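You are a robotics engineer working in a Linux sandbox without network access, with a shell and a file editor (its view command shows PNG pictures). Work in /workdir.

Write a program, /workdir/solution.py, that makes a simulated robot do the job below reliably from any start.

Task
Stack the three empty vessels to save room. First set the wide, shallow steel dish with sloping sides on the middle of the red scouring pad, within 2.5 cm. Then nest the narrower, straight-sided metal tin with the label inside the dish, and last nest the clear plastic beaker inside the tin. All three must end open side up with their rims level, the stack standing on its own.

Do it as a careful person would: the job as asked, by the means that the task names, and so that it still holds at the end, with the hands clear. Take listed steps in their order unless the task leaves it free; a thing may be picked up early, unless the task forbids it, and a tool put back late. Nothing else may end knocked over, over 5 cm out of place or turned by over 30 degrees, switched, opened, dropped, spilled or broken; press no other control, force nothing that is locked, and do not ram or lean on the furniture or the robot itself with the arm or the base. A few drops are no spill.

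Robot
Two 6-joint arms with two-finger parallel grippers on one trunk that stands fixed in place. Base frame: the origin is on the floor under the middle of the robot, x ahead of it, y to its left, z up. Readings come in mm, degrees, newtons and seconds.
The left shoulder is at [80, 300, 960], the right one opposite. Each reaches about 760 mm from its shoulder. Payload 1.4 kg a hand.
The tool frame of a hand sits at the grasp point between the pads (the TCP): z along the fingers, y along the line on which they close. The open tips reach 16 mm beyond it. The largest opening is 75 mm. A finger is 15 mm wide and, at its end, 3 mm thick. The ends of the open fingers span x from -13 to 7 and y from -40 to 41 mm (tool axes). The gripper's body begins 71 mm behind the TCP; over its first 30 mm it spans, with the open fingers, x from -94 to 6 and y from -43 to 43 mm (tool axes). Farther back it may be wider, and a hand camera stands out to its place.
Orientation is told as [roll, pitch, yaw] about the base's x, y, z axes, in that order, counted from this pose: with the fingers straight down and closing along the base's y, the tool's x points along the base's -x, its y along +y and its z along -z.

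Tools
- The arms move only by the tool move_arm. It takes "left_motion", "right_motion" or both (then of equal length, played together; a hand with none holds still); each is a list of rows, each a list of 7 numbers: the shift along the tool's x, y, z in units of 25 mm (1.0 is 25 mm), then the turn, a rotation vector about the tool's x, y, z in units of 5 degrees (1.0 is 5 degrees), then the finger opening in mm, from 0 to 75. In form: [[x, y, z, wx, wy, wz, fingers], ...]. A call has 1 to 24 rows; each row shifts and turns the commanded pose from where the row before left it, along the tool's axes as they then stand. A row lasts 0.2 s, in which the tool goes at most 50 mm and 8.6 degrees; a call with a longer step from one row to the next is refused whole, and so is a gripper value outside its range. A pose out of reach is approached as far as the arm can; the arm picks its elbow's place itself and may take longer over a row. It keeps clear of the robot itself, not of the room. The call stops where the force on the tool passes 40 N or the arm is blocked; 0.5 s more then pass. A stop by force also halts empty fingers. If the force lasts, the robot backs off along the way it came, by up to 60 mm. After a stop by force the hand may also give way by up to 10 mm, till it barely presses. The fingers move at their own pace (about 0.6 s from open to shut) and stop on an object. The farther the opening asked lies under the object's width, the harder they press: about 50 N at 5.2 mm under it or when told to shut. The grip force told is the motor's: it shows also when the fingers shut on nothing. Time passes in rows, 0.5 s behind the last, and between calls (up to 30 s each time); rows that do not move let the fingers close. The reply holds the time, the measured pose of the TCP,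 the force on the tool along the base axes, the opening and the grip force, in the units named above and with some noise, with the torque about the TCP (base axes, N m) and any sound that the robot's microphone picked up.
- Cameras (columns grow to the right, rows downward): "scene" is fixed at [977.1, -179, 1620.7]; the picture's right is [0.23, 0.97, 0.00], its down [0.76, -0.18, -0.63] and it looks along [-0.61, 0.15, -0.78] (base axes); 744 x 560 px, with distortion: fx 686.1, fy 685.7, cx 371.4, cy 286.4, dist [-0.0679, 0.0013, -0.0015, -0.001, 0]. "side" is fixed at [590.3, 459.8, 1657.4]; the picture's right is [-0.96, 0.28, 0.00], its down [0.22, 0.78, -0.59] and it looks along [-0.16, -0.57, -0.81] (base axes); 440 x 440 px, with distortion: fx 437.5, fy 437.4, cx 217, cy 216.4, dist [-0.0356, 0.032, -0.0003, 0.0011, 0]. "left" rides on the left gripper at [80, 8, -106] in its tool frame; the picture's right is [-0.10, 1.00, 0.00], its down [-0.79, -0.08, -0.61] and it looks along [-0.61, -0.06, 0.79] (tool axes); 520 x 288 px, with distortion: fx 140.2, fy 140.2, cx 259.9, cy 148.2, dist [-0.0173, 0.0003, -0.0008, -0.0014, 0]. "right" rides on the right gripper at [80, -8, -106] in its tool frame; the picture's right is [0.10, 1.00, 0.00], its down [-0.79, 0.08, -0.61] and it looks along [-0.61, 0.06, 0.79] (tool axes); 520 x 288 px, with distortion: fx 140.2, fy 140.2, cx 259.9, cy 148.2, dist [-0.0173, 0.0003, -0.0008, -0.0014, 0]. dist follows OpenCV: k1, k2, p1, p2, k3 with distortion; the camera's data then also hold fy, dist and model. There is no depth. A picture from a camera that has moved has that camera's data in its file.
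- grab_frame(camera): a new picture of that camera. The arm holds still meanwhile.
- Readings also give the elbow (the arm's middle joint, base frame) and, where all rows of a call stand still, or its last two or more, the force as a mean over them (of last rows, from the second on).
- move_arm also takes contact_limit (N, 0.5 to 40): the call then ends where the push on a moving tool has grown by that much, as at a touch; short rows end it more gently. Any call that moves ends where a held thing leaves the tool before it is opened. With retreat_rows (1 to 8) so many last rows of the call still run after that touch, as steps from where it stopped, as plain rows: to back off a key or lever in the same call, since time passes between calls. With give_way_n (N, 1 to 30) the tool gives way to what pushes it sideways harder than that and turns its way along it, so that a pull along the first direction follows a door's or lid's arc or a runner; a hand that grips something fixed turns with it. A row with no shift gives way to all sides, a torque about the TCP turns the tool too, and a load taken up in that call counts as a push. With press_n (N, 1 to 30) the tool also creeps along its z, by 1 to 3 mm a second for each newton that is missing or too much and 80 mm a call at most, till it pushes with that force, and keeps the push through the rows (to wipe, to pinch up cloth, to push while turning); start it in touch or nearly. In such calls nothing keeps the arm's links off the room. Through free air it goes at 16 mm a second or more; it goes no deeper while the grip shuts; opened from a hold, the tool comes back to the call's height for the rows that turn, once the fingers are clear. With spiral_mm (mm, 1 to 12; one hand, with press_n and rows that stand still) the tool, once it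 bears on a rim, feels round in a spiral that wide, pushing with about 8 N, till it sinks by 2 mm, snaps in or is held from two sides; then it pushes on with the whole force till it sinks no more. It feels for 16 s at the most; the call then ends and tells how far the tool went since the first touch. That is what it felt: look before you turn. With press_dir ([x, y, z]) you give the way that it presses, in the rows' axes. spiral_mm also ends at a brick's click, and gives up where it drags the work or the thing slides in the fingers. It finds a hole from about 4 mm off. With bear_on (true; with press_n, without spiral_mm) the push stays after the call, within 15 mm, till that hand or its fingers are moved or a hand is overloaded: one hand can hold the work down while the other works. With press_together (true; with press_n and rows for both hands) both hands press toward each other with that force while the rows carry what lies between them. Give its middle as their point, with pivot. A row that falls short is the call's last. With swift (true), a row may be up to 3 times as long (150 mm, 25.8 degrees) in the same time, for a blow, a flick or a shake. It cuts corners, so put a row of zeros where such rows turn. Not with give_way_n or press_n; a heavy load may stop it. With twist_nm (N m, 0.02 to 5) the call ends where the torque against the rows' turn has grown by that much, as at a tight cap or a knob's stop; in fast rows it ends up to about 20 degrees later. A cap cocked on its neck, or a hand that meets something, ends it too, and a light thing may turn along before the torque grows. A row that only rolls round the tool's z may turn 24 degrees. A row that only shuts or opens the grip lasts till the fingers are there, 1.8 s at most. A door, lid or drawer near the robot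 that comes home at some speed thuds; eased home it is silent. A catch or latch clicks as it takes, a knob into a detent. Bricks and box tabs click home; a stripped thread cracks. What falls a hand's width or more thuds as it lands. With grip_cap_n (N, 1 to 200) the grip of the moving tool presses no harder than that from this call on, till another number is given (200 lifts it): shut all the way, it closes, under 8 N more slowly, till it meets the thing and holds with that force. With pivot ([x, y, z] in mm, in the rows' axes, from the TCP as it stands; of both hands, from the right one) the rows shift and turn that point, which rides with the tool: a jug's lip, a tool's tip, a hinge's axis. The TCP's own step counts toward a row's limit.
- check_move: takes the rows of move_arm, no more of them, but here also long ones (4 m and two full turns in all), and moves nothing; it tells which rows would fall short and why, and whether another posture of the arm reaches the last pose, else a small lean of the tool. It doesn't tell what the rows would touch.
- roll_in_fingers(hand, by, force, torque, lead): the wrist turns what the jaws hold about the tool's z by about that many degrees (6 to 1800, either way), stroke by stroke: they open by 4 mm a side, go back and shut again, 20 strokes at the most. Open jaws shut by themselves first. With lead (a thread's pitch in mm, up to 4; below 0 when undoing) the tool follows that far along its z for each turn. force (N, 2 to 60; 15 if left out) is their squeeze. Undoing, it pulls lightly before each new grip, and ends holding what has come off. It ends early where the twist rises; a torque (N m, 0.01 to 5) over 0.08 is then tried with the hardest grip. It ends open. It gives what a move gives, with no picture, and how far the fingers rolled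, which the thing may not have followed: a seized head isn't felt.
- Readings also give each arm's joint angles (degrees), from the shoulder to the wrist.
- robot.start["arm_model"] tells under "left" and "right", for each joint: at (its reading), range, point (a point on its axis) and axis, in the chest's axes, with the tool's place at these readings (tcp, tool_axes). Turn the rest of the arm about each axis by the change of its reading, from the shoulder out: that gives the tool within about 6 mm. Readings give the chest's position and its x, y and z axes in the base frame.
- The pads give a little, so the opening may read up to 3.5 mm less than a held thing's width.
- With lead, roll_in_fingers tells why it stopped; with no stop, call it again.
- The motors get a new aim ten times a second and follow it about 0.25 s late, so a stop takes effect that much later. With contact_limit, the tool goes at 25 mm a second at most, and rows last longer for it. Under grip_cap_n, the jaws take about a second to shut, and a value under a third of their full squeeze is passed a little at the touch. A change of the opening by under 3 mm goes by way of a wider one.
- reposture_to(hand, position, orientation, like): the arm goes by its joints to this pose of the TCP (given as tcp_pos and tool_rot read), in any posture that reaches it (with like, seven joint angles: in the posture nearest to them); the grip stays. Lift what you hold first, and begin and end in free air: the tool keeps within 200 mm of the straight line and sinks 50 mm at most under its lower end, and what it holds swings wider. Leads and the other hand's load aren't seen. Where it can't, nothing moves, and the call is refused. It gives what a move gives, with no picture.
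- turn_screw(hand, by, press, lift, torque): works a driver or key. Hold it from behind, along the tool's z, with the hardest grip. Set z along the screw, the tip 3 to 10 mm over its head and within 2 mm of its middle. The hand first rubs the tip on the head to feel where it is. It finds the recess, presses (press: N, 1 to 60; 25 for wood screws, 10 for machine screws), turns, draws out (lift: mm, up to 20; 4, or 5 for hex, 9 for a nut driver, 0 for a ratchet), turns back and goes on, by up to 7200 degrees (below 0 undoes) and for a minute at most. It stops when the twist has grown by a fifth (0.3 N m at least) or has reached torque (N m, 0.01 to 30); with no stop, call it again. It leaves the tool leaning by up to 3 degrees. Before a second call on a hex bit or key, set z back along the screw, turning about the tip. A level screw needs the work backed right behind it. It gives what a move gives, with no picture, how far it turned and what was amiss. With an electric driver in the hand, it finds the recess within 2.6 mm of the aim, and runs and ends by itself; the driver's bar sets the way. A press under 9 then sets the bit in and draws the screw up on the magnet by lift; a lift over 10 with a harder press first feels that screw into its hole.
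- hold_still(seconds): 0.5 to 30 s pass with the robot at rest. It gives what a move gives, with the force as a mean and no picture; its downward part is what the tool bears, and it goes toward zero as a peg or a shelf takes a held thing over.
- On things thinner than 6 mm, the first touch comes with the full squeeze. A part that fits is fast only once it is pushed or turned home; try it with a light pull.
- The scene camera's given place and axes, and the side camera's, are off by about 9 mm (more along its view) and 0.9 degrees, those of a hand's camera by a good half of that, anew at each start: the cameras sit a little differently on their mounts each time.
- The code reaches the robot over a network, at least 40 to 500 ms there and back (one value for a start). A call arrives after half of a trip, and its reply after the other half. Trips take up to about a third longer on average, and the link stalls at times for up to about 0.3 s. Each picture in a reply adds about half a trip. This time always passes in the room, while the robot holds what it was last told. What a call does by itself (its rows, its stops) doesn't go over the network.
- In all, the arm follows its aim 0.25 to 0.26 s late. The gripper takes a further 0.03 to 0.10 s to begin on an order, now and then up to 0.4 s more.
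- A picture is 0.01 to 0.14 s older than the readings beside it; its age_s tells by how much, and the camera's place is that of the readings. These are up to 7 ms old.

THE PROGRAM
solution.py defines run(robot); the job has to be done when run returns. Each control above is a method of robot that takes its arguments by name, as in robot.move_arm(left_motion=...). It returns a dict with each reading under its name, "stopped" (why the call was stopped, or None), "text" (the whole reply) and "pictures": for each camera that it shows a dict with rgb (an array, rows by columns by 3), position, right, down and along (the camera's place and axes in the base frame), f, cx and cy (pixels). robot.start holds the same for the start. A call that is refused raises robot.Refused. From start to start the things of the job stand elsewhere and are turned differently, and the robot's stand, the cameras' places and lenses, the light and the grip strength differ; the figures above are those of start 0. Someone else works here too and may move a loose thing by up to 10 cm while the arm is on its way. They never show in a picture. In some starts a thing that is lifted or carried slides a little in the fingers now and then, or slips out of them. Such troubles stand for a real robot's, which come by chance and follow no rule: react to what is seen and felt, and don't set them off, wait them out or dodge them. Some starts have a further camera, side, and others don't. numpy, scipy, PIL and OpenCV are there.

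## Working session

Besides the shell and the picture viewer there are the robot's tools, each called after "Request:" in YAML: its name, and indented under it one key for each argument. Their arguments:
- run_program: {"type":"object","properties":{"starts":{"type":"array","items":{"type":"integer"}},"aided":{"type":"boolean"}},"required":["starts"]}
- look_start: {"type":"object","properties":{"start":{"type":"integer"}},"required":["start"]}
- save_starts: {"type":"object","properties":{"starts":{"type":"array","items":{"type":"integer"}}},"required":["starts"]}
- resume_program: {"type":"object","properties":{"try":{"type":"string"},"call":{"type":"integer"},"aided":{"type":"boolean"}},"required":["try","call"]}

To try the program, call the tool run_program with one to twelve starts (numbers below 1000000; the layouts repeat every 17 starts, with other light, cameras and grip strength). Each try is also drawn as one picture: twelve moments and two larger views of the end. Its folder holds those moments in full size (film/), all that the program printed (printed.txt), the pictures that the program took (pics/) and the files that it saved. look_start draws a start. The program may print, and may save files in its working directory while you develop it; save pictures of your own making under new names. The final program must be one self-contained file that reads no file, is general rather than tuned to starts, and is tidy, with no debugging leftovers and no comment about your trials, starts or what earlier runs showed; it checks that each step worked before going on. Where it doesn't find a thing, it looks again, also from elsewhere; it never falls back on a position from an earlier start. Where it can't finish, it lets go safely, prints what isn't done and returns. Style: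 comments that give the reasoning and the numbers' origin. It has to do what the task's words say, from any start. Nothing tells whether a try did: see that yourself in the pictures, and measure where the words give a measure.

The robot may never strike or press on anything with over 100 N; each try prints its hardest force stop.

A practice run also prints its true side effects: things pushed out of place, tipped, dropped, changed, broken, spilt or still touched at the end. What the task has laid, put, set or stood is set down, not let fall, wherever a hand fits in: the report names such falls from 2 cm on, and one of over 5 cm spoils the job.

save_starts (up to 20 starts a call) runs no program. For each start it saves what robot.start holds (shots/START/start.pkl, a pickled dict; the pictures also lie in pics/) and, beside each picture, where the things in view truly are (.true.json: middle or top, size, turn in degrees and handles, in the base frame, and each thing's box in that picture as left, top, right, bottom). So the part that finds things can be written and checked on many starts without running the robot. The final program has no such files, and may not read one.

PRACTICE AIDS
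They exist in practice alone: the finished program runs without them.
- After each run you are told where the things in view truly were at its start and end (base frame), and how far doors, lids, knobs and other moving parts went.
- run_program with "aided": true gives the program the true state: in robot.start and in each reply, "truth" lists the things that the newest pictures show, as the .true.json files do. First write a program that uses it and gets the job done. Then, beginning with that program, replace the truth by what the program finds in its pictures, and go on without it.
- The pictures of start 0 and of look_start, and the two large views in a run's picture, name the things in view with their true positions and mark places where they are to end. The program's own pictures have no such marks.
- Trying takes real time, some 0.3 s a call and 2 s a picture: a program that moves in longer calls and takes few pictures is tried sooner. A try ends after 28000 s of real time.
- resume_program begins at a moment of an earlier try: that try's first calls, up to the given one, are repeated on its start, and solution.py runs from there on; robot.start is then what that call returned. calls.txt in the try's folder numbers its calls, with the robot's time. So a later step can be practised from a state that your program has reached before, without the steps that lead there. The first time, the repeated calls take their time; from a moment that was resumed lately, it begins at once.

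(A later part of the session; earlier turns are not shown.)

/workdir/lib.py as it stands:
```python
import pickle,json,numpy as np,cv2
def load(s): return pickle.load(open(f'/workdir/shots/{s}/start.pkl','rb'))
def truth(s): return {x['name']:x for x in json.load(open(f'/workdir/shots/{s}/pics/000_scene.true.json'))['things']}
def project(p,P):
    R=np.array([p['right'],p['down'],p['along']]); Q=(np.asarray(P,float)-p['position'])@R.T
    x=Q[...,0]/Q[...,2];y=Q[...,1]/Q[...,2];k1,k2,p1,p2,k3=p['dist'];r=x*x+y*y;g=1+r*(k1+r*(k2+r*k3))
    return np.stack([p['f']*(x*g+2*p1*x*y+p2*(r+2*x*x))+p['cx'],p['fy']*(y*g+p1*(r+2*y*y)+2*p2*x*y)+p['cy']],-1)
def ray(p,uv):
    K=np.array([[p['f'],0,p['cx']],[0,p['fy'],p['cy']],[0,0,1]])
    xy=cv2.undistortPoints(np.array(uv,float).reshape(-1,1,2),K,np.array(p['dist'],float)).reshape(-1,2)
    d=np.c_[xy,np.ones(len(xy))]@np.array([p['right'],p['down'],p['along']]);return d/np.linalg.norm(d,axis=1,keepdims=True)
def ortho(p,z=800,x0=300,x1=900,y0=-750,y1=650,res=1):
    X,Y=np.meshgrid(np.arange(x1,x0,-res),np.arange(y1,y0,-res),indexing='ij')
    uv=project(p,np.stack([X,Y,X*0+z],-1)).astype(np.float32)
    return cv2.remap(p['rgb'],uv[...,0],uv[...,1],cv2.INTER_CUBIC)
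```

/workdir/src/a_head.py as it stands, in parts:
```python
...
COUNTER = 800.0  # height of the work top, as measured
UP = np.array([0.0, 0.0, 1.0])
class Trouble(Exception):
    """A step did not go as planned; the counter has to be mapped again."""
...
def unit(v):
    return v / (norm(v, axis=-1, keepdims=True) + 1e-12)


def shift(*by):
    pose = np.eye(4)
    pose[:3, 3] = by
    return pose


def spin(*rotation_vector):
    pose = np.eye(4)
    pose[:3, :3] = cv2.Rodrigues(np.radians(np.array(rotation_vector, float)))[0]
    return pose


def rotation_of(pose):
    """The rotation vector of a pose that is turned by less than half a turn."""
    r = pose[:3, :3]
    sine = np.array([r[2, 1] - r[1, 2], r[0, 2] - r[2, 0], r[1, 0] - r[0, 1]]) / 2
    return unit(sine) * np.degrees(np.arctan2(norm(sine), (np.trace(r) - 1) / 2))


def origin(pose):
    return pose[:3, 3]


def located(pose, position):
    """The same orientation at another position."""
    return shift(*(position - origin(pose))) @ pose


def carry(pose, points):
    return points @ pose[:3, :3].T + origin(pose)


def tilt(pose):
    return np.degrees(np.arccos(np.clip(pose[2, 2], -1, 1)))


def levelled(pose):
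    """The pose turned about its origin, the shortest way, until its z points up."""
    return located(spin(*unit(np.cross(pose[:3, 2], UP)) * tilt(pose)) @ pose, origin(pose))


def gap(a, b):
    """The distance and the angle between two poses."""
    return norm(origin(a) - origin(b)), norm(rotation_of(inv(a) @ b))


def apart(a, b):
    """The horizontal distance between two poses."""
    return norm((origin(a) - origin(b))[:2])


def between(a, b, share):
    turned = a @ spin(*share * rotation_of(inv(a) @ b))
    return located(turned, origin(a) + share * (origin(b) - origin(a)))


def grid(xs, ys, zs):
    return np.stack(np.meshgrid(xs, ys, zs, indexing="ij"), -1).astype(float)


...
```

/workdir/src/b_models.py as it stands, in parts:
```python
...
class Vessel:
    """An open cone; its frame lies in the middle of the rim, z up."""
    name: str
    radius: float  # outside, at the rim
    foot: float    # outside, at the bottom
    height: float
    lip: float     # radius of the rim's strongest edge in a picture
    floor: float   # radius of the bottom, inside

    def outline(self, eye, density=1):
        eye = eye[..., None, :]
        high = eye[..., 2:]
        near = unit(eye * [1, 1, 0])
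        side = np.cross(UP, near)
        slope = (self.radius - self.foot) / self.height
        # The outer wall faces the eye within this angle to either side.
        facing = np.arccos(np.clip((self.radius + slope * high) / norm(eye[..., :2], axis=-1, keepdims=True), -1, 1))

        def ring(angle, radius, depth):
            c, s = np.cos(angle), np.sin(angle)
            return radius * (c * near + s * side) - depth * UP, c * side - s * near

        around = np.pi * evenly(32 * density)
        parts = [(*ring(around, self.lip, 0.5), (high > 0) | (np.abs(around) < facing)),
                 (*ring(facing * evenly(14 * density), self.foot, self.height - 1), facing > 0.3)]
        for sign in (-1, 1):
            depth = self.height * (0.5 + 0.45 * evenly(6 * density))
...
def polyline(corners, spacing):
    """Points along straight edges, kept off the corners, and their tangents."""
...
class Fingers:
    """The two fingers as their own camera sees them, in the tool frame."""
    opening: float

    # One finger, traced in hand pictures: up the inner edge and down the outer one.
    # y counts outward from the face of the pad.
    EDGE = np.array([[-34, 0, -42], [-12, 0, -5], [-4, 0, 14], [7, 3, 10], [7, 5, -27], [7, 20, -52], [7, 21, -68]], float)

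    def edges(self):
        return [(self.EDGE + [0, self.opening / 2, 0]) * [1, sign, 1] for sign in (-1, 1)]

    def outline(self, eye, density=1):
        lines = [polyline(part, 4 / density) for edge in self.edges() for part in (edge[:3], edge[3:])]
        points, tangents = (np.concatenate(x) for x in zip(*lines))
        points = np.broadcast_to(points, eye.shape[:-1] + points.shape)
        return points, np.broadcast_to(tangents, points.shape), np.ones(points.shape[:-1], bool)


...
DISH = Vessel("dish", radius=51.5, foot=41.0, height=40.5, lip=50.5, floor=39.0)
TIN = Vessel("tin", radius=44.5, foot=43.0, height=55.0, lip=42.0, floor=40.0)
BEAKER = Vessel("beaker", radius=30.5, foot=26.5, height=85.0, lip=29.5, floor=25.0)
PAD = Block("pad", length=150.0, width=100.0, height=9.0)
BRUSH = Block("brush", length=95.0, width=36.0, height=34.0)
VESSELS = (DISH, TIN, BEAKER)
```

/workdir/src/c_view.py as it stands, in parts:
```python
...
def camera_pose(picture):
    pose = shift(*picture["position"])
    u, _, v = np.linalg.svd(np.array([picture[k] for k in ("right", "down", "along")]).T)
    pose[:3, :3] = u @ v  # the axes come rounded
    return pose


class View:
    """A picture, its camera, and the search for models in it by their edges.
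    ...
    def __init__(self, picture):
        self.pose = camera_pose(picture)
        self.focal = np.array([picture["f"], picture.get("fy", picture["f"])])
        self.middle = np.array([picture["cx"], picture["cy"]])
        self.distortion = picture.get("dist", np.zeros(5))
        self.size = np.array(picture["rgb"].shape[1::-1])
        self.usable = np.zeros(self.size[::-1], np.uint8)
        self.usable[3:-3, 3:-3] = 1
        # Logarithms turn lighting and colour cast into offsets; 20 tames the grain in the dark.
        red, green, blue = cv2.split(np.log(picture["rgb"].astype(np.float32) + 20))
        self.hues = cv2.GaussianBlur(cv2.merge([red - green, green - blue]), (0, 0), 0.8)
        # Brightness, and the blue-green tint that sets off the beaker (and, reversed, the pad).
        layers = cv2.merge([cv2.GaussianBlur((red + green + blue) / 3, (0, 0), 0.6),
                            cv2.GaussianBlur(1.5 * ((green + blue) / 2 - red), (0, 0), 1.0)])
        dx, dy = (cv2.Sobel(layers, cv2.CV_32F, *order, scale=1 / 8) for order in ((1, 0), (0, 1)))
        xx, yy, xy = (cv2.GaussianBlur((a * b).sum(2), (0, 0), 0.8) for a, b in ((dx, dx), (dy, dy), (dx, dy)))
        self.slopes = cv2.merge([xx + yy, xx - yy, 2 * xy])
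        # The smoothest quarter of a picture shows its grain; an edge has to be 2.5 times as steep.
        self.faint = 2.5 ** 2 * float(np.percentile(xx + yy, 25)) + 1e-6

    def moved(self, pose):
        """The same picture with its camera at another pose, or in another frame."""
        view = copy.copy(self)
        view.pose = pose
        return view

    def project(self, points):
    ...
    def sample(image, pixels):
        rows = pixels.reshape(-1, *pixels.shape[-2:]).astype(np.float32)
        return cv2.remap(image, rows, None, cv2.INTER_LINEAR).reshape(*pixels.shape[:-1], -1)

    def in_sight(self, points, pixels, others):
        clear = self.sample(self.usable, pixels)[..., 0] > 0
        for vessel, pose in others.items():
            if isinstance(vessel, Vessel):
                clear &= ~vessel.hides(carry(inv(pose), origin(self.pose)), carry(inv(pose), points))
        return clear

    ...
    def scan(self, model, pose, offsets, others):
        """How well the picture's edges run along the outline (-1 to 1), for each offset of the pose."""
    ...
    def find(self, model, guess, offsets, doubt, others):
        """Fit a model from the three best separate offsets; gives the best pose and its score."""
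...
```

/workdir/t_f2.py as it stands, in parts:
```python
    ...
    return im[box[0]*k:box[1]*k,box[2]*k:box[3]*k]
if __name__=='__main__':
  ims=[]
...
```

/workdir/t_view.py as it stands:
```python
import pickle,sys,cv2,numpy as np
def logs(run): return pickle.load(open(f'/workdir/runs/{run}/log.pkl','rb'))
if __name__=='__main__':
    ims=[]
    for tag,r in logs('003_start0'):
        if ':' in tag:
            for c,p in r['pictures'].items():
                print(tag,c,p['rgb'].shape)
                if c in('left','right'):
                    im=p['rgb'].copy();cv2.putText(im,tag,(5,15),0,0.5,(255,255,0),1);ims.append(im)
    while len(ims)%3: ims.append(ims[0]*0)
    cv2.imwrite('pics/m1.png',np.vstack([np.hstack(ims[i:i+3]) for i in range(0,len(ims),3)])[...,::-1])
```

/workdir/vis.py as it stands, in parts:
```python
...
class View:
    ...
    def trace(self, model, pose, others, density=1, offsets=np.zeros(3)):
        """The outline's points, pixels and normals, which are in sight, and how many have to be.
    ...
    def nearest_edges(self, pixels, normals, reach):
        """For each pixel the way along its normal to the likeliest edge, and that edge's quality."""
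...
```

View /workdir/pics/m1.png

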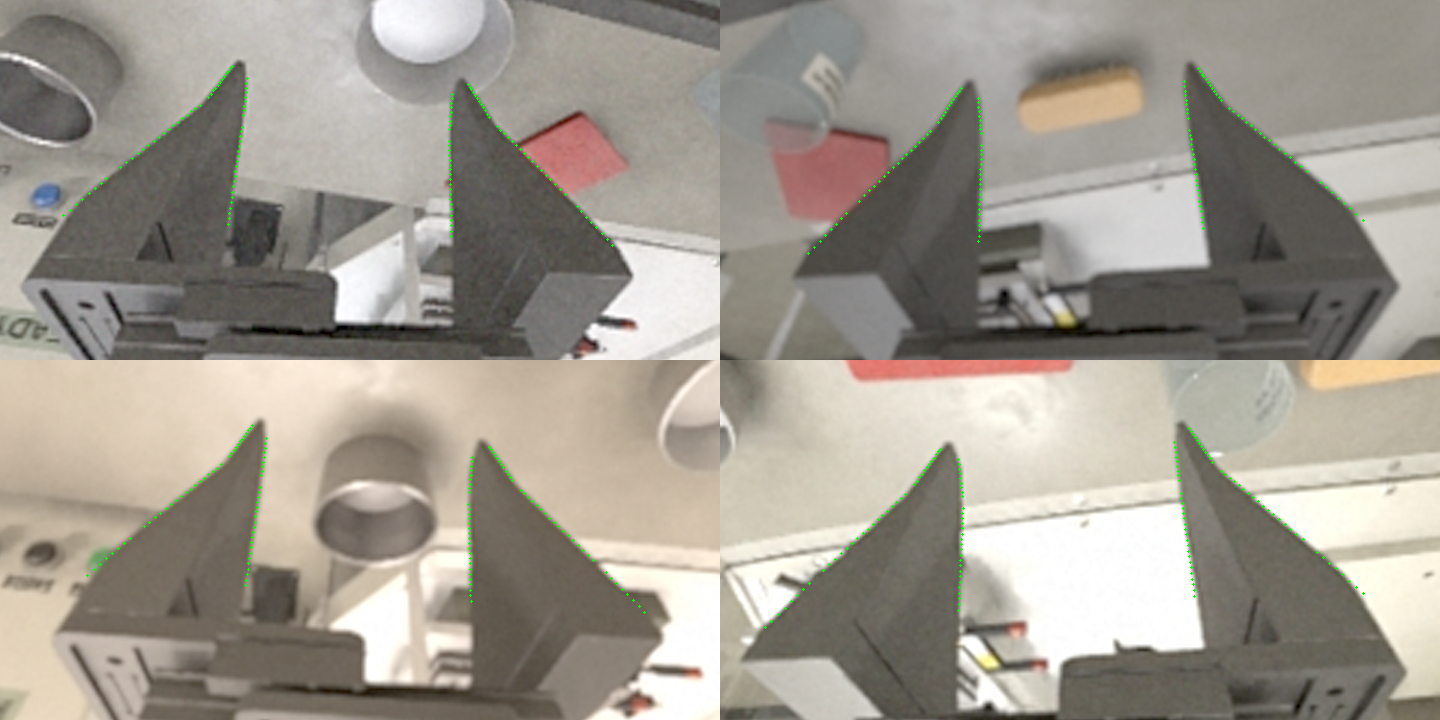

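```bash
cd /workdir && python - <<'EOF'
s=open('src/b_models.py').read()
s=s.replace("""    EDGE = np.array([[-34, 0, -42], [-12, 0, -5], [-4, 0, 14], [7, 3, 10], [7, 5, -27], [7, 20, -52], [7, 21, -68]], float)
""","""    EDGE = np.array([[-35.3, 0, -25], [-13.8, 0, 8], [3, -1.9, 12],
                     [7, 2, 12], [7, 5.5, -10], [7, 18.4, -41], [7, 23.3, -55]])
""")
s=s.replace('''    height: float

    @property
    def radius(self):
        return np.hypot(self.length, self.width) / 2

    def corners(self):
        return np.array([[1, 1, 0], [-1, 1, 0], [-1, -1, 0], [1, -1, 0], [1, 1, 0]]) * [self.length, self.width, 0] / 2

    def outline(self, eye, density=1):
        points, tangents = polyline(self.corners(), 10 / density)
''','''    height: float
    hue: tuple  # log(red / green) and log(green / blue), less those of the room

    @property
    def radius(self):
        return np.hypot(self.length, self.width) / 2

    def covers(self, points):
        return (np.abs(points[..., :2]) < [self.length / 2, self.width / 2]).all(-1)

    def outline(self, eye, density=1):
        corners = np.array([[1, 1, 0], [-1, 1, 0], [-1, -1, 0], [1, -1, 0], [1, 1, 0]])
        points, tangents = polyline(corners * [self.length, self.width, 0] / 2, 10 / density)
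''')
s=s.replace('height=9.0)','height=9.0, hue=(0.8, -0.05))').replace('height=34.0)','height=34.0, hue=(0.25, 0.3))')
open('src/b_models.py','w').write(s)
s=open('src/c_view.py').read()
s=s.replace('''        self.hues = cv2.GaussianBlur(cv2.merge([red - green, green - blue]), (0, 0), 0.8)
''','''        self.hues = cv2.GaussianBlur(cv2.merge([red - green, green - blue]), (0, 0), 0.8)
        self.hues -= np.median(self.hues, axis=(0, 1))
''')
s=s.rstrip('\n')+'''

    def spot(self, block, area, others):
        """Where on the counter the block's outline holds most of its colour, or None."""
        places = area[:, :, 0] + (COUNTER + block.height) * UP
        pixels = self.project(places)
        hues = self.sample(self.hues, pixels)
        # At least half as saturated as the block, and within 25 degrees of its hue.
        along = hues @ unit(np.array(block.hue))
        coloured = (along > 0.5 * norm(block.hue)) & (along > 0.9 * norm(hues, axis=-1))
        votes = (np.where(coloured, 1, -0.3) * self.in_sight(places, pixels, others)).astype(np.float32)
        cell = norm(places[1, 0] - places[0, 0])
        span = cell * np.arange(-(block.radius // cell), block.radius // cell + 1)
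        found = []
        for yaw in range(0, 180, 4):
            stamp = block.covers(carry(spin(0, 0, -yaw), grid(span, span, [0])[:, :, 0])).astype(np.float32)
            share = cv2.filter2D(votes, -1, stamp / stamp.sum(), borderType=cv2.BORDER_CONSTANT)
            found.append((share.max(), yaw, places.reshape(-1, 3)[share.argmax()]))
        share, yaw, place = max(found, key=lambda x: x[0])
        # With the dish on it, a third of the pad is left to see.
        return shift(*place) @ spin(0, 0, yaw) if share > 0.12 else None


'''
open('src/c_view.py','w').write(s)
EOF
cat > src/d_arm.py <<'EOF'
# ----------------------------------------------------------------------- arms

FINGERS_DOWN = np.diag([-1.0, 1.0, -1.0, 1.0])


def attitude(heading, pitch, roll=0.0):
    """The hand turned to a heading, its fingers raised forward from straight down."""
    return spin(0, 0, heading) @ spin(roll, 0, 0) @ spin(0, -pitch, 0) @ FINGERS_DOWN


class Arm:
    """One arm, moved in the frame of the map.

    Its readings differ from the map by a shift and a turn of the hand, which
    are renewed whenever its camera sees a thing of the map.
    """

    JOINTS = [0, 1, 3, 4, 5, 6]  # the third reading is a dummy
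    # Friction leaves each joint this far behind its command (3/4 of the measured dead bands).
    PLAY = 0.75 * np.array([0.2, 0.9, 0.75, 0.4, 0.2, 0.3])
    # From shoulder to wrist. The elbow comes to its stop at 509, and the readings are wrong from there on.
    FULL_STRETCH = 503.0

    def __init__(self, robot, hand):
        self.robot, self.hand = robot, hand
        self.outward = 1 if hand == "left" else -1
        model, chest = robot.start["arm_model"][hand], robot.start["chest position"]
        self.axes = unit(np.array(model["axis"])[self.JOINTS])
        self.points = np.array(model["point"])[self.JOINTS] + chest
        self.zero = np.array(model["at"])[self.JOINTS]
        self.tcp = np.add(model["tcp"], chest)
        self.base = self.points[0] * [1, 1, 0] + self.points[1] * UP
        self.offset, self.lean, self.lag = np.zeros(3), np.eye(4), np.zeros(6)
        self.take_readings(robot.start)
        self.opening = 75.0
        self.given_mount = inv(self.reading) @ camera_pose(robot.start["pictures"][hand])
        self.mount = self.given_mount
        self.load, self.held = None, None  # the vessel in the fingers, and its pose in the tool frame

    def take_readings(self, reply):
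        roll, pitch, yaw = reply[f"{self.hand}_tool_rot"]
        self.reading = (shift(*reply[f"{self.hand}_tcp_pos"])
                        @ spin(0, 0, yaw) @ spin(0, pitch, 0) @ spin(roll, 0, 0) @ FINGERS_DOWN)
        self.joints = np.array(reply[f"{self.hand}_joint angles"])[self.JOINTS]
        self.width = reply[f"{self.hand}_gripper_width"]

    @property
    def pose(self):
        return shift(*self.offset) @ self.reading @ self.lean

    def as_read(self, pose):
        return shift(*-self.offset) @ pose @ inv(self.lean)

    def register(self, seen, known):
        """Correct the readings so that a thing seen at one pose lies at its pose on the map."""
        askew = inv(known) @ seen
        true = located(known @ levelled(askew), origin(known)) @ inv(seen) @ self.pose
        self.offset = origin(true) - origin(self.reading)
        self.lean = located(inv(self.reading) @ true, np.zeros(3))

    def heading(self, pose):
        x, y, _ = origin(pose) - self.base
        return np.degrees(np.arctan2(y, x))

    def stretch(self, pose):
        """The distance from shoulder to wrist that a pose needs.

        By the arm model, the last two axes cross at (-44, 0, -166) in the tool frame, the wrist
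        lies 74 further back in the arm's plane, and the shoulder 20 ahead of the first axis.
        """
        read = self.as_read(pose)
        crossing = carry(read, np.array([-44.0, 0.0, -166.0])) - self.base
        ahead = unit(crossing * [1, 1, 0])
        fingers = unit(ahead * (read[:3, 2] @ ahead) + UP * read[2, 2])
        return norm(crossing - 74 * fingers - 20 * ahead)

    def within_reach(self, pose):
        while self.stretch(pose) > self.FULL_STRETCH:
            pose = shift(*unit(self.base - origin(pose))) @ pose
        return pose

    def jacobian(self, joints):
        """How the tool shifts and turns for a degree of each joint."""
        link, axes, points = np.eye(4), [], []
        for axis, point, angle in zip(self.axes, self.points, joints - self.zero):
            axes.append(link[:3, :3] @ axis)
            points.append(carry(link, point))
            link = link @ shift(*point) @ spin(*axis * angle) @ shift(*-point)
        return np.c_[np.radians(np.cross(axes, carry(link, self.tcp) - np.array(points))), axes].T

    def send(self, steps):
        """Play steps (poses, each in the frame of the one before) and wait for the arm to rest."""
        rows = [[*(origin(step) / 25).tolist(), *(rotation_of(step) / 5).tolist(), self.opening]
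                for step in [*steps, np.eye(4)]]
        for first in range(0, len(rows), 24):
            try:
                reply = self.robot.move_arm(**{f"{self.hand}_motion": rows[first:first + 24]})
            except self.robot.Refused as refusal:
                raise Trouble(f"the {self.hand} arm refused to move: {refusal}") from refusal
            self.take_readings(reply)
            if reply["stopped"]:
                self.lag[:] = 0
                raise Trouble(f"the {self.hand} arm was stopped: {reply['stopped']}")

    def follow(self, path, pace=20.0):
        """Go through poses in straight lines, by at most `pace` and 5 degrees a row.

        Each joint's command leads by its play, in the way that the joint turns;
        otherwise the hand would stay 20 mm behind after every reversal.
        """
        poses = [self.reading]
        for goal in path:
            start, goal = poses[-1], self.as_read(self.within_reach(goal))
            way, angle = gap(start, goal)
            count = int(max(way / pace, angle / 5)) + 1
            poses += [between(start, goal, (k + 1) / count) for k in range(count)]
        joints, commands = self.joints, []
        for before, pose in zip([poses[0], *poses], poses):
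            jacobian = self.jacobian(joints)
            turn = np.linalg.solve(jacobian, np.r_[origin(pose) - origin(before), rotation_of(pose @ inv(before))])
            joints = joints + turn
            # A sixth of the play turned is taken for a true move of that joint.
            self.lag = np.clip(self.lag + 6 * turn, -self.PLAY, self.PLAY)
            lead = jacobian @ self.lag
            commands.append(located(spin(*lead[3:]) @ pose, origin(pose) + lead[:3]))
        self.send([inv(a) @ b for a, b in zip(commands, commands[1:])])

    def settle(self, goal, within=1.5):
        """Go to a pose nearby, and make up for what the soft joints leave of the way."""
        goal = self.within_reach(goal)
        for _ in range(4):
            way, angle = gap(self.pose, goal)
            if way < within and angle < within / 2:
                break
            self.follow([goal], pace=10)

    def rise(self, height):
        self.follow([shift(0, 0, height) @ self.pose], pace=10)

    def ease(self, height):
        """Take back a command that lies beyond what the hand bears on; the hand stays."""
        self.send([shift(*self.pose[2, :3] * height)])

    def set_fingers(self, opening):
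        self.opening = float(opening)
        self.send([np.eye(4)] * 2)

    def look(self):
        """A view from the hand's camera, with the hand itself masked."""
        picture = self.robot.grab_frame(camera=self.hand)["pictures"][self.hand]
        # The arm may have crept on since the last reading; the camera's pose tells where to.
        self.reading = camera_pose(picture) @ inv(self.given_mount)
        view = View(picture).moved(self.mount)
        body = grid([-94, 6], [-45, 45], [-110, -55]).reshape(-1, 3)
        mask = np.zeros_like(view.usable)
        for corners in (body, *Fingers(self.width).edges()):
            cv2.fillConvexPoly(mask, cv2.convexHull(view.project(corners).round().astype(np.int32)), 1)
        view.usable &= 1 - cv2.dilate(mask, np.ones((5, 5), np.uint8))
        return view.moved(self.pose @ self.mount)

    def calibrate(self):
        """Find how the camera truly sits (about 5 mm and 0.5 degrees off) from the open fingers."""
        view = View(self.robot.grab_frame(camera=self.hand)["pictures"][self.hand]).moved(self.given_mount)
        span = np.arange(-15, 16, 2.5)
        fingers, score = view.find(Fingers(self.width), np.eye(4), grid(span, span, span), (5, 5, 5, 0.6, 0.6, 0.6), {})
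        if score > 0.5:
            self.mount = inv(fingers) @ self.given_mount


EOF
cat > src/e_map.py <<'EOF'
# -------------------------------------------------------------------- the map
# The map is a dict from the models to their poses.

# All of the counter that the arms can reach, in cells of 4 mm (3 pixels).
AREA = grid(np.arange(380, 800, 4), np.arange(-640, 640, 4), [0])
# Clutter fits an outline with a score of up to about this.
CHANCE = 0.3


def without(things, *models):
    return {model: pose for model, pose in things.items() if model not in models}


def overlap(a, pose_a, b, pose_b):
    """Whether two vessels are nearer than they can stand side by side."""
    return apart(pose_a, pose_b) < a.foot + b.foot


def standing(vessel, position, things):
    """The pose of a vessel that stands at a position, on the counter or on the pad."""
    on_pad = PAD in things and PAD.covers(carry(inv(things[PAD]), position))
    return shift(position[0], position[1], COUNTER + on_pad * PAD.height + vessel.height)


def seat(vessel, support, things):
    """The pose of a vessel that rests in the middle of its support."""
    if support is PAD:
        return standing(vessel, origin(things[PAD]), things)
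    # The tin is wider than the dish's bottom and rests on its wall, 26 under the rim (measured).
    sunk = 26.0 if vessel is TIN else support.height - 2
    return things[support] @ shift(0, 0, vessel.height - sunk)


def find_block(view, block, area, things):
    """A block's pose by its colour, made exact by its edges where they fit; or None."""
    rough = view.spot(block, area, things)
    if rough is None:
        return None
    span = np.arange(-9, 10, 3)
    exact, score = view.find(block, rough, grid(span, span, [0]), (8, 8, 0.5, 0.5, 0.5, 4), things)
    return exact if score > CHANCE else rough


def confirm(views, vessel, guess, others):
    """Fit a vessel near a guess in each view; gives its mean pose and the evidence for it.

    `views` pairs each view with how far its things may lie off the map.
    """
    total, position, axis = 1e-9, 1e-9 * origin(guess), 1e-9 * guess[:3, 2]
    evidence = 0.0
    for view, slack in views:
        span = np.arange(-slack, slack + 1, 3)
        pose, score = view.find(vessel, guess, grid(span, span, [0]), (10, 10, slack / 8, 5, 5, 0.1), others)
        evidence += max(score - CHANCE, 0)
        weight = max(score - CHANCE, 0) / slack ** 4
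        total, position, axis = total + weight, position + weight * origin(pose), axis + weight * pose[:3, 2]
    axis = unit(axis)
    pose = spin(*np.degrees(np.arcsin(np.cross(UP, axis))))
    return located(pose, np.r_[position[:2] / total, guess[2, 3]]), evidence


def likely_places(views, vessel, things):
    """The three places where a vessel standing on the counter best explains all views."""
    support = np.zeros(AREA.shape[:2], np.float32)
    for view, slack in views:
        scores = view.scan(vessel, shift(0, 0, COUNTER + vessel.height), AREA, {})[..., 0].astype(np.float32)
        support += np.maximum(cv2.dilate(scores, np.ones((2 * (slack // 6) + 1,) * 2)) - CHANCE, 0)
    support = cv2.GaussianBlur(support, (0, 0), 1.0)
    for other, pose in things.items():
        if other in VESSELS:
            support[norm((AREA[:, :, 0] - origin(pose))[..., :2], axis=-1) < vessel.foot + other.foot - 10] = -1
    places = []
    for _ in range(3):
        places.append(AREA.reshape(-1, 3)[support.argmax()])
        support[norm(AREA[:, :, 0] - places[-1], axis=-1) < 30] = -1
    return [standing(vessel, place, things) for place in places]


def find_vessels(views, things, believed):
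    """Add the vessels to a map, the widest first, since the others may stand in it."""
    for k, vessel in enumerate(VESSELS):
        guesses = likely_places(views, vessel, things)
        guesses += [seat(vessel, wider, things) for wider in (PAD, *VESSELS[:k]) if wider in things]
        others = {**without(believed, *VESSELS[:k + 1]), **things}
        pose, evidence = max((confirm(views, vessel, guess, others) for guess in guesses), key=lambda x: x[1])
        if evidence > 0.15:
            things[vessel] = pose


EOF
cat src/a_head.py src/b_models.py src/c_view.py src/d_arm.py src/e_map.py > vis.py
cat > t_map.py <<'EOF'
import sys,os,time
from vis import *
import vis
from lib import load,truth
NM={DISH:'weighing dish',TIN:'scrap tin',BEAKER:'degreaser beaker',PAD:'scouring pad',BRUSH:'nail brush'}
S=sorted(int(x) for x in os.listdir('shots'))
S=S[int(sys.argv[1])::int(sys.argv[2])]
for s in S:
    d=load(s);T=truth(s);t0=time.time()
    v=View(d['pictures']['scene']);things={}
    for b in(PAD,BRUSH):
        p=find_block(v,b,AREA,{})
        if p is not None: things[b]=p
    bias=origin(things[PAD])[:2]-T[NM[PAD]]['centre'][:2]
    line='%5d bias %3.0f %3.0f'%(s,*bias)
    yaw=(np.degrees(np.arctan2(things[PAD][1,0],things[PAD][0,0]))-T[NM[PAD]]['yaw']+90)%180-90
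    line+=' yaw%3.0f'%yaw
    line+=' brush %s'%('%3.0f'%norm(origin(things[BRUSH])[:2]-bias-T[NM[BRUSH]]['centre'][:2]) if BRUSH in things else ' - ' if NM[BRUSH] in T else 'n/a')
    for ves in VESSELS:
        r=[confirm([(v,12)],ves,g,things) for g in likely_places([(v,12)],ves,things)]
        r.sort(key=lambda x:-x[1]);things[ves]=r[0][0]
        e=norm(origin(r[0][0])[:2]-bias-T[NM[ves]]['centre'][:2])
        nxt=max([x[1] for x in r if apart(x[0],r[0][0])>20]+[0])
        line+=' | %.2f/%.2f e%3.0f t%.1f'%(r[0][1]+.3,nxt+.3,e,tilt(r[0][0]))
    print(line,'%.1f'%(time.time()-t0),flush=True)
EOF
export OMP_NUM_THREADS=1 OPENBLAS_NUM_THREADS=1; (python t_map.py 0 2 > /tmp/a.txt 2>&1 & python t_map.py 1 2 > /tmp/b.txt 2>&1; wait); sort -n /tmp/a.txt /tmp/b.txt
```

```text
    0 bias -19   1 yaw  1 brush   6 | 0.55/0.40 e  1 t4.7 | 0.60/0.30 e  1 t4.5 | 0.58/0.30 e  4 t1.6 5.0
    1 bias  -9   9 yaw  0 brush   2 | 0.56/0.35 e  4 t1.1 | 0.69/0.37 e  4 t2.4 | 0.60/0.30 e  2 t1.1 4.9
    2 bias   9   1 yaw  1 brush  -  | 0.49/0.32 e  7 t1.0 | 0.56/0.32 e 10 t3.6 | 0.53/0.35 e  2 t0.6 4.5
    3 bias  -7  -4 yaw -0 brush   4 | 0.45/0.33 e  4 t4.5 | 0.78/0.38 e  5 t3.2 | 0.54/0.30 e  4 t0.8 4.9
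    4 bias  10   1 yaw  0 brush   6 | 0.70/0.41 e  2 t5.3 | 0.54/0.30 e  1 t1.2 | 0.59/0.35 e  4 t2.6 3.9
    5 bias  -1  17 yaw  1 brush   3 | 0.52/0.39 e  6 t0.9 | 0.78/0.31 e  8 t2.2 | 0.43/0.40 e  2 t2.2 4.0
    6 bias -28  32 yaw 72 brush  40 | 0.45/0.39 e 35 t1.6 | 0.52/0.30 e 34 t4.1 | 0.59/0.37 e 37 t1.2 4.1
    7 bias  -2   7 yaw -1 brush   8 | 0.56/0.37 e  5 t0.8 | 0.61/0.31 e  9 t2.5 | 0.44/0.33 e  7 t0.8 4.1
    8 bias -25 -14 yaw -1 brush   5 | 0.55/0.32 e  2 t2.6 | 0.46/0.37 e  5 t4.0 | 0.42/0.32 e  5 t1.9 4.8
    9 bias   6 -13 yaw -1 brush  10 | 0.54/0.48 e  2 t1.3 | 0.49/0.41 e  0 t4.0 | 0.46/0.31 e  2 t2.3 4.8
   10 bias   9  -9 yaw  1 brush   8 | 0.55/0.36 e  3 t1.2 | 0.59/0.30 e  6 t2.7 | 0.57/0.31 e  1 t2.2 3.7
   11 bias  -3  -7 yaw  1 brush   7 | 0.55/0.31 e  1 t2.6 | 0.74/0.31 e  5 t1.1 | 0.46/0.41 e  2 t4.5 4.2
   12 bias   7  -0 yaw  1 brush   1 | 0.60/0.34 e  7 t0.3 | 0.65/0.31 e  8 t2.2 | 0.49/0.37 e  1 t1.9 3.7
   13 bias  18 -12 yaw  1 brush   9 | 0.61/0.38 e  2 t2.5 | 0.68/0.34 e  6 t2.9 | 0.51/0.31 e  2 t1.8 4.2
   14 bias   1  20 yaw  0 brush   3 | 0.56/0.34 e  3 t2.0 | 0.68/0.32 e  6 t2.9 | 0.50/0.30 e  4 t1.1 5.2
   15 bias   1   1 yaw  1 brush   5 | 0.60/0.38 e  4 t3.3 | 0.35/0.31 e  3 t3.9 | 0.53/0.30 e  3 t2.3 4.1
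   16 bias   6  -2 yaw  1 brush   4 | 0.55/0.50 e198 t7.7 | 0.33/0.30 e181 t9.6 | 0.55/0.32 e  1 t0.2 4.1
   17 bias -21 -22 yaw  1 brush   5 | 0.57/0.38 e  3 t2.3 | 0.59/0.30 e  4 t4.2 | 0.52/0.32 e  0 t2.5 3.6
   18 bias  -4 -10 yaw -0 brush   7 | 0.63/0.38 e  3 t1.2 | 0.59/0.30 e  2 t3.7 | 0.48/0.36 e  2 t3.0 3.9
   19 bias  -2   4 yaw  0 brush   8 | 0.53/0.37 e  2 t4.5 | 0.37/0.30 e  2 t0.7 | 0.46/0.30 e  1 t0.9 4.3
   20 bias  16 -28 yaw -0 brush   5 | 0.47/0.35 e  0 t2.3 | 0.74/0.39 e  4 t4.6 | 0.58/0.35 e  4 t1.6 4.0
   21 bias -22 -17 yaw -0 brush   9 | 0.43/0.34 e  5 t4.4 | 0.67/0.30 e 12 t0.3 | 0.35/0.33 e523 t7.2 4.3
   22 bias  -0   7 yaw -0 brush   3 | 0.53/0.48 e  3 t1.8 | 0.59/0.36 e  5 t1.6 | 0.40/0.34 e  2 t0.5 3.7
   23 bias -13  -9 yaw  0 brush   1 | 0.58/0.32 e  3 t2.9 | 0.59/0.31 e  4 t0.9 | 0.49/0.30 e  4 t1.5 5.0
   24 bias -19  -2 yaw  0 brush   5 | 0.58/0.31 e  1 t3.0 | 0.83/0.30 e  5 t0.2 | 0.54/0.37 e  4 t2.9 4.4
   25 bias   3   2 yaw  1 brush  13 | 0.51/0.33 e  4 t1.7 | 0.51/0.48 e356 t16.1 | 0.56/0.35 e  4 t1.2 4.3
   26 bias   2   2 yaw -1 brush   6 | 0.56/0.32 e  2 t2.2 | 0.42/0.34 e  4 t5.1 | 0.57/0.30 e  2 t1.5 5.2
   27 bias   4  20 yaw -0 brush   8 | 0.53/0.39 e  1 t0.2 | 0.54/0.30 e  6 t3.5 | 0.45/0.30 e  7 t4.8 4.4
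   28 bias -13 -17 yaw  1 brush   6 | 0.54/0.32 e  4 t2.6 | 0.63/0.30 e  0 t0.7 | 0.57/0.30 e  5 t2.0 4.2
   29 bias  21  15 yaw  1 brush   3 | 0.45/0.35 e  9 t0.8 | 0.68/0.30 e 10 t2.9 | 0.55/0.35 e  4 t1.3 4.6
   30 bias -14   4 yaw  1 brush   6 | 0.58/0.43 e  1 t1.5 | 0.52/0.31 e  2 t3.0 | 0.44/0.30 e 10 t6.9 4.4
   31 bias  -5   0 yaw  0 brush   2 | 0.51/0.47 e  4 t0.9 | 0.42/0.30 e  5 t5.0 | 0.41/0.30 e  2 t0.1 3.9
   32 bias  10 -14 yaw  1 brush  -  | 0.42/0.30 e  7 t2.6 | 0.52/0.33 e 11 t1.2 | 0.51/0.33 e  5 t1.4 3.9
   33 bias  -9  11 yaw -0 brush   5 | 0.56/0.37 e  3 t2.1 | 0.56/0.30 e  3 t3.4 | 0.58/0.31 e  2 t0.9 3.6
 1000 bias  -6  29 yaw -1 brush   9 | 0.53/0.36 e 10 t2.9 | 0.54/0.31 e 14 t4.8 | 0.45/0.32 e 10 t2.3 4.1
 5001 bias  16  17 yaw -1 brush  -  | 0.53/0.30 e  2 t0.5 | 0.65/0.30 e  6 t3.2 | 0.48/0.39 e  4 t0.6 4.3
77777 bias  10  -6 yaw  1 brush   1 | 0.59/0.37 e  3 t1.3 | 0.55/0.30 e  4 t3.5 | 0.57/0.33 e  2 t2.4 3.8
```

```bash
cd /workdir && cat > t_ov.py <<'EOF'
from vis import *
from lib import load,truth
NM={DISH:'weighing dish',TIN:'scrap tin',BEAKER:'degreaser beaker',PAD:'scouring pad',BRUSH:'nail brush'}
def tile(v,rgb,model,P,others={},k=3,half=50,text=''):
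    c=v.project(origin(P)-UP*model.height/2);x0,y0=(c-half).round().astype(int)
    M=np.array([[k,0,-k*x0+(k-1)/2],[0,k,-k*y0+(k-1)/2]],float)
    im=cv2.warpAffine(rgb,M,(2*half*k,2*half*k),flags=cv2.INTER_CUBIC);raw=im.copy()
    _,px,n,cl,_=v.trace(model,P,others,2);w,q=v.nearest_edges(px,n,1)
    for a,b,qq,ww in zip(px[cl],(px+w[:,None]*n)[cl],q[cl],w[cl]):
        cv2.circle(im,tuple((M@np.r_[a,1]).round().astype(int).tolist()),1,(0,255,0) if qq*np.exp(-.5*(ww/.8)**2)>0.4 else (255,0,0),-1)
    cv2.putText(im,text,(3,12),0,0.45,(255,255,0),1)
    return raw,im
if __name__=='__main__':
  rows=[]
  for s in (0,15,16,21,25):
    d=load(s);T=truth(s);p=d['pictures']['scene'];v=View(p);row=[]
    bias=origin(find_block(v,PAD,AREA,{}))[:2]-T[NM[PAD]]['centre'][:2]
    for ves in VESSELS:
        g=shift(*(T[NM[ves]]['centre'][:2]+bias),800+ves.height);span=np.arange(-12,13,3)
        P,sc=v.find(ves,g,grid(span,span,[0]),(10,10,1.5,5,5,.1),{})
        row+=tile(v,p['rgb'],ves,P,half=46,text='%d %.2f t%.1f'%(s,sc,tilt(P)))
    rows.append(np.hstack(row))
  cv2.imwrite('pics/m1.png',np.vstack(rows)[...,::-1])
EOF
python t_ov.py
```

```text
(no output)
```

View /workdir/pics/m1.png

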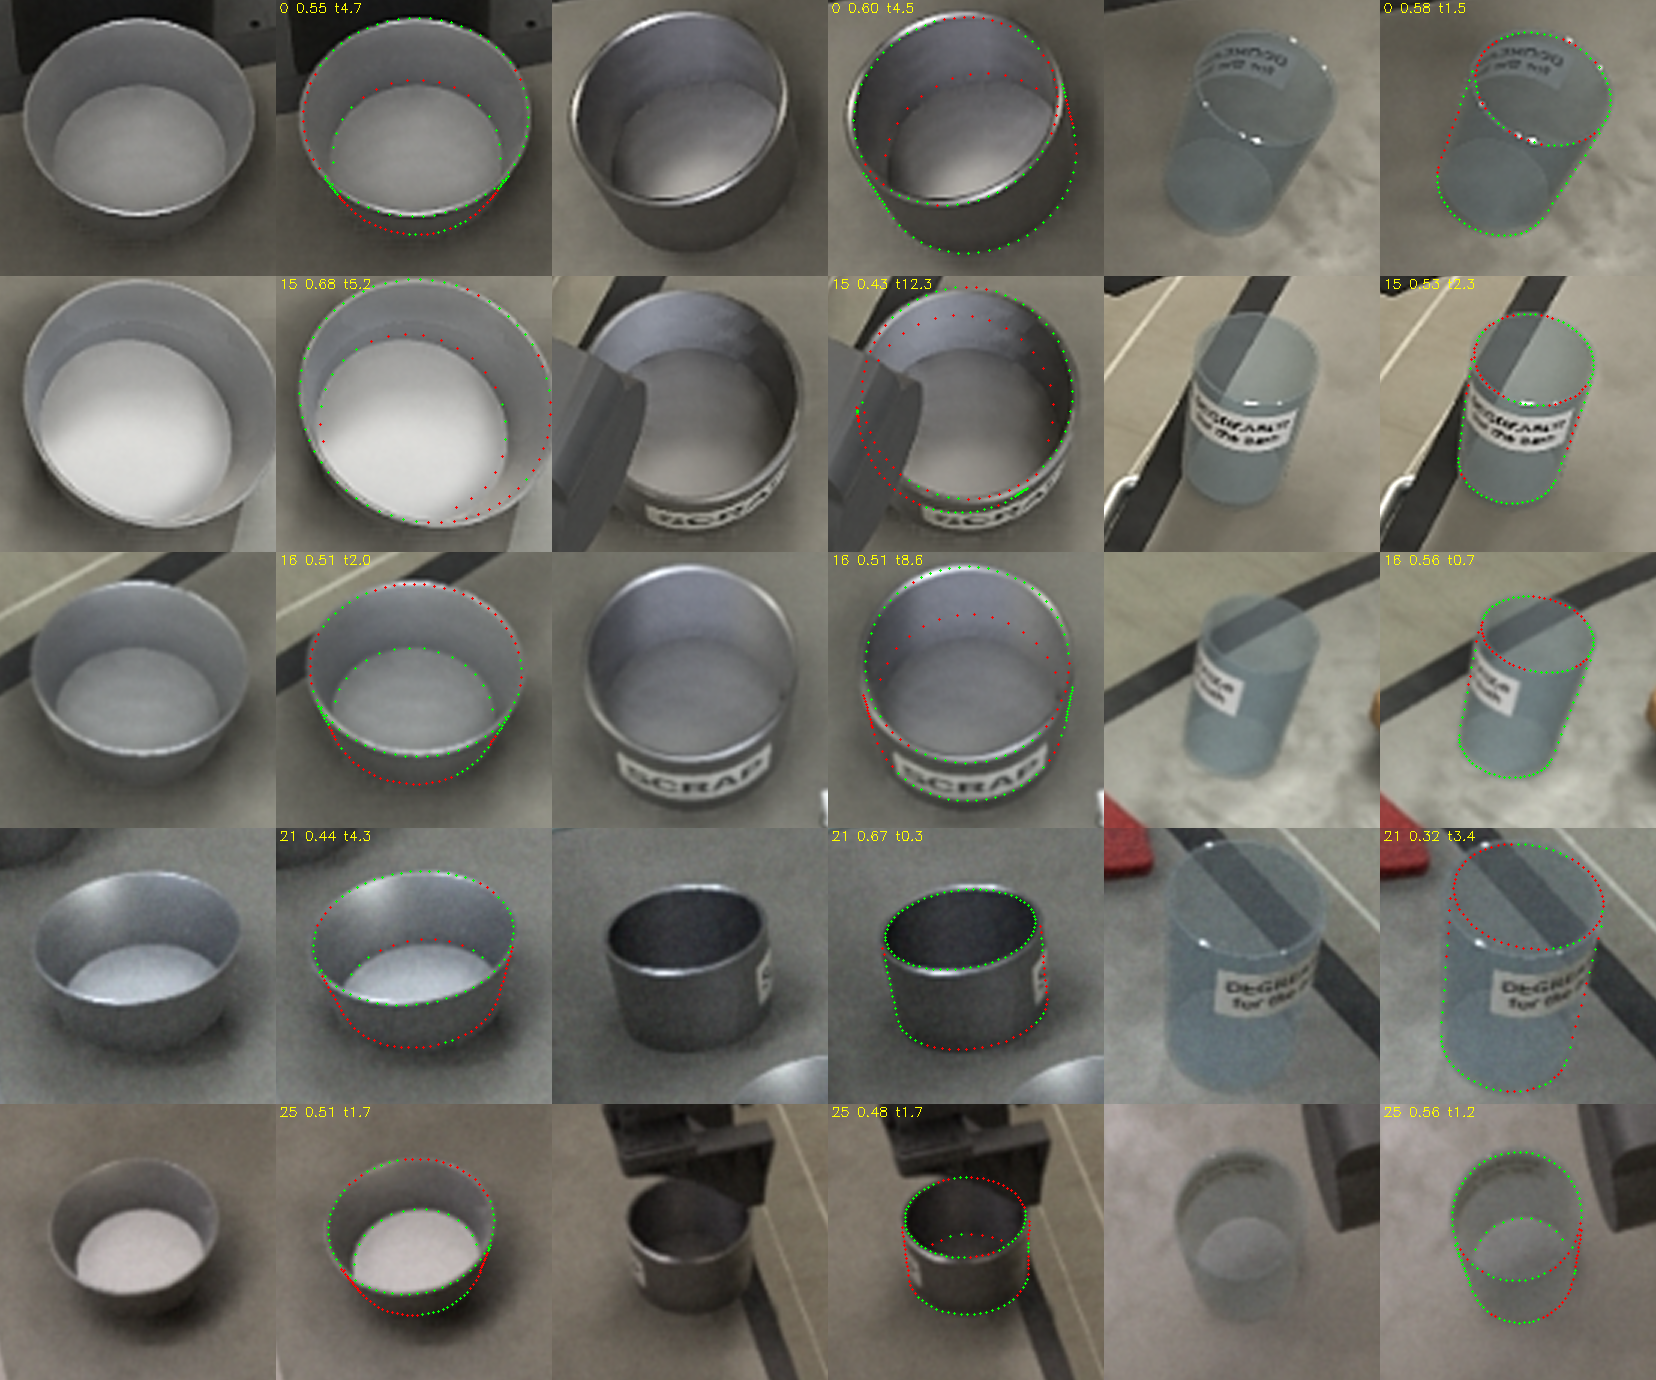

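```bash
cd /workdir && cat > t_z.py <<'EOF'
from t_view import *
L=[(t,r) for t,r in logs('003_start0') if t.endswith(':right')]
idx=[2,3,6,14,15,18,20,21]
ims=[]
for i in [2,3,6,12+2,12+3,12+6,12+8,12+9]:
    t,r=L[i];im=r['pictures']['right']['rgb'][40:190,230:380]
    im=cv2.resize(im,None,fx=2.8,fy=2.8,interpolation=cv2.INTER_CUBIC);cv2.putText(im,t,(3,12),0,0.45,(255,255,0),1);ims.append(im)
cv2.imwrite('pics/m1.png',np.vstack([np.hstack(ims[:4]),np.hstack(ims[4:])])[...,::-1])
EOF
python t_z.py
```

```text
(no output)
```

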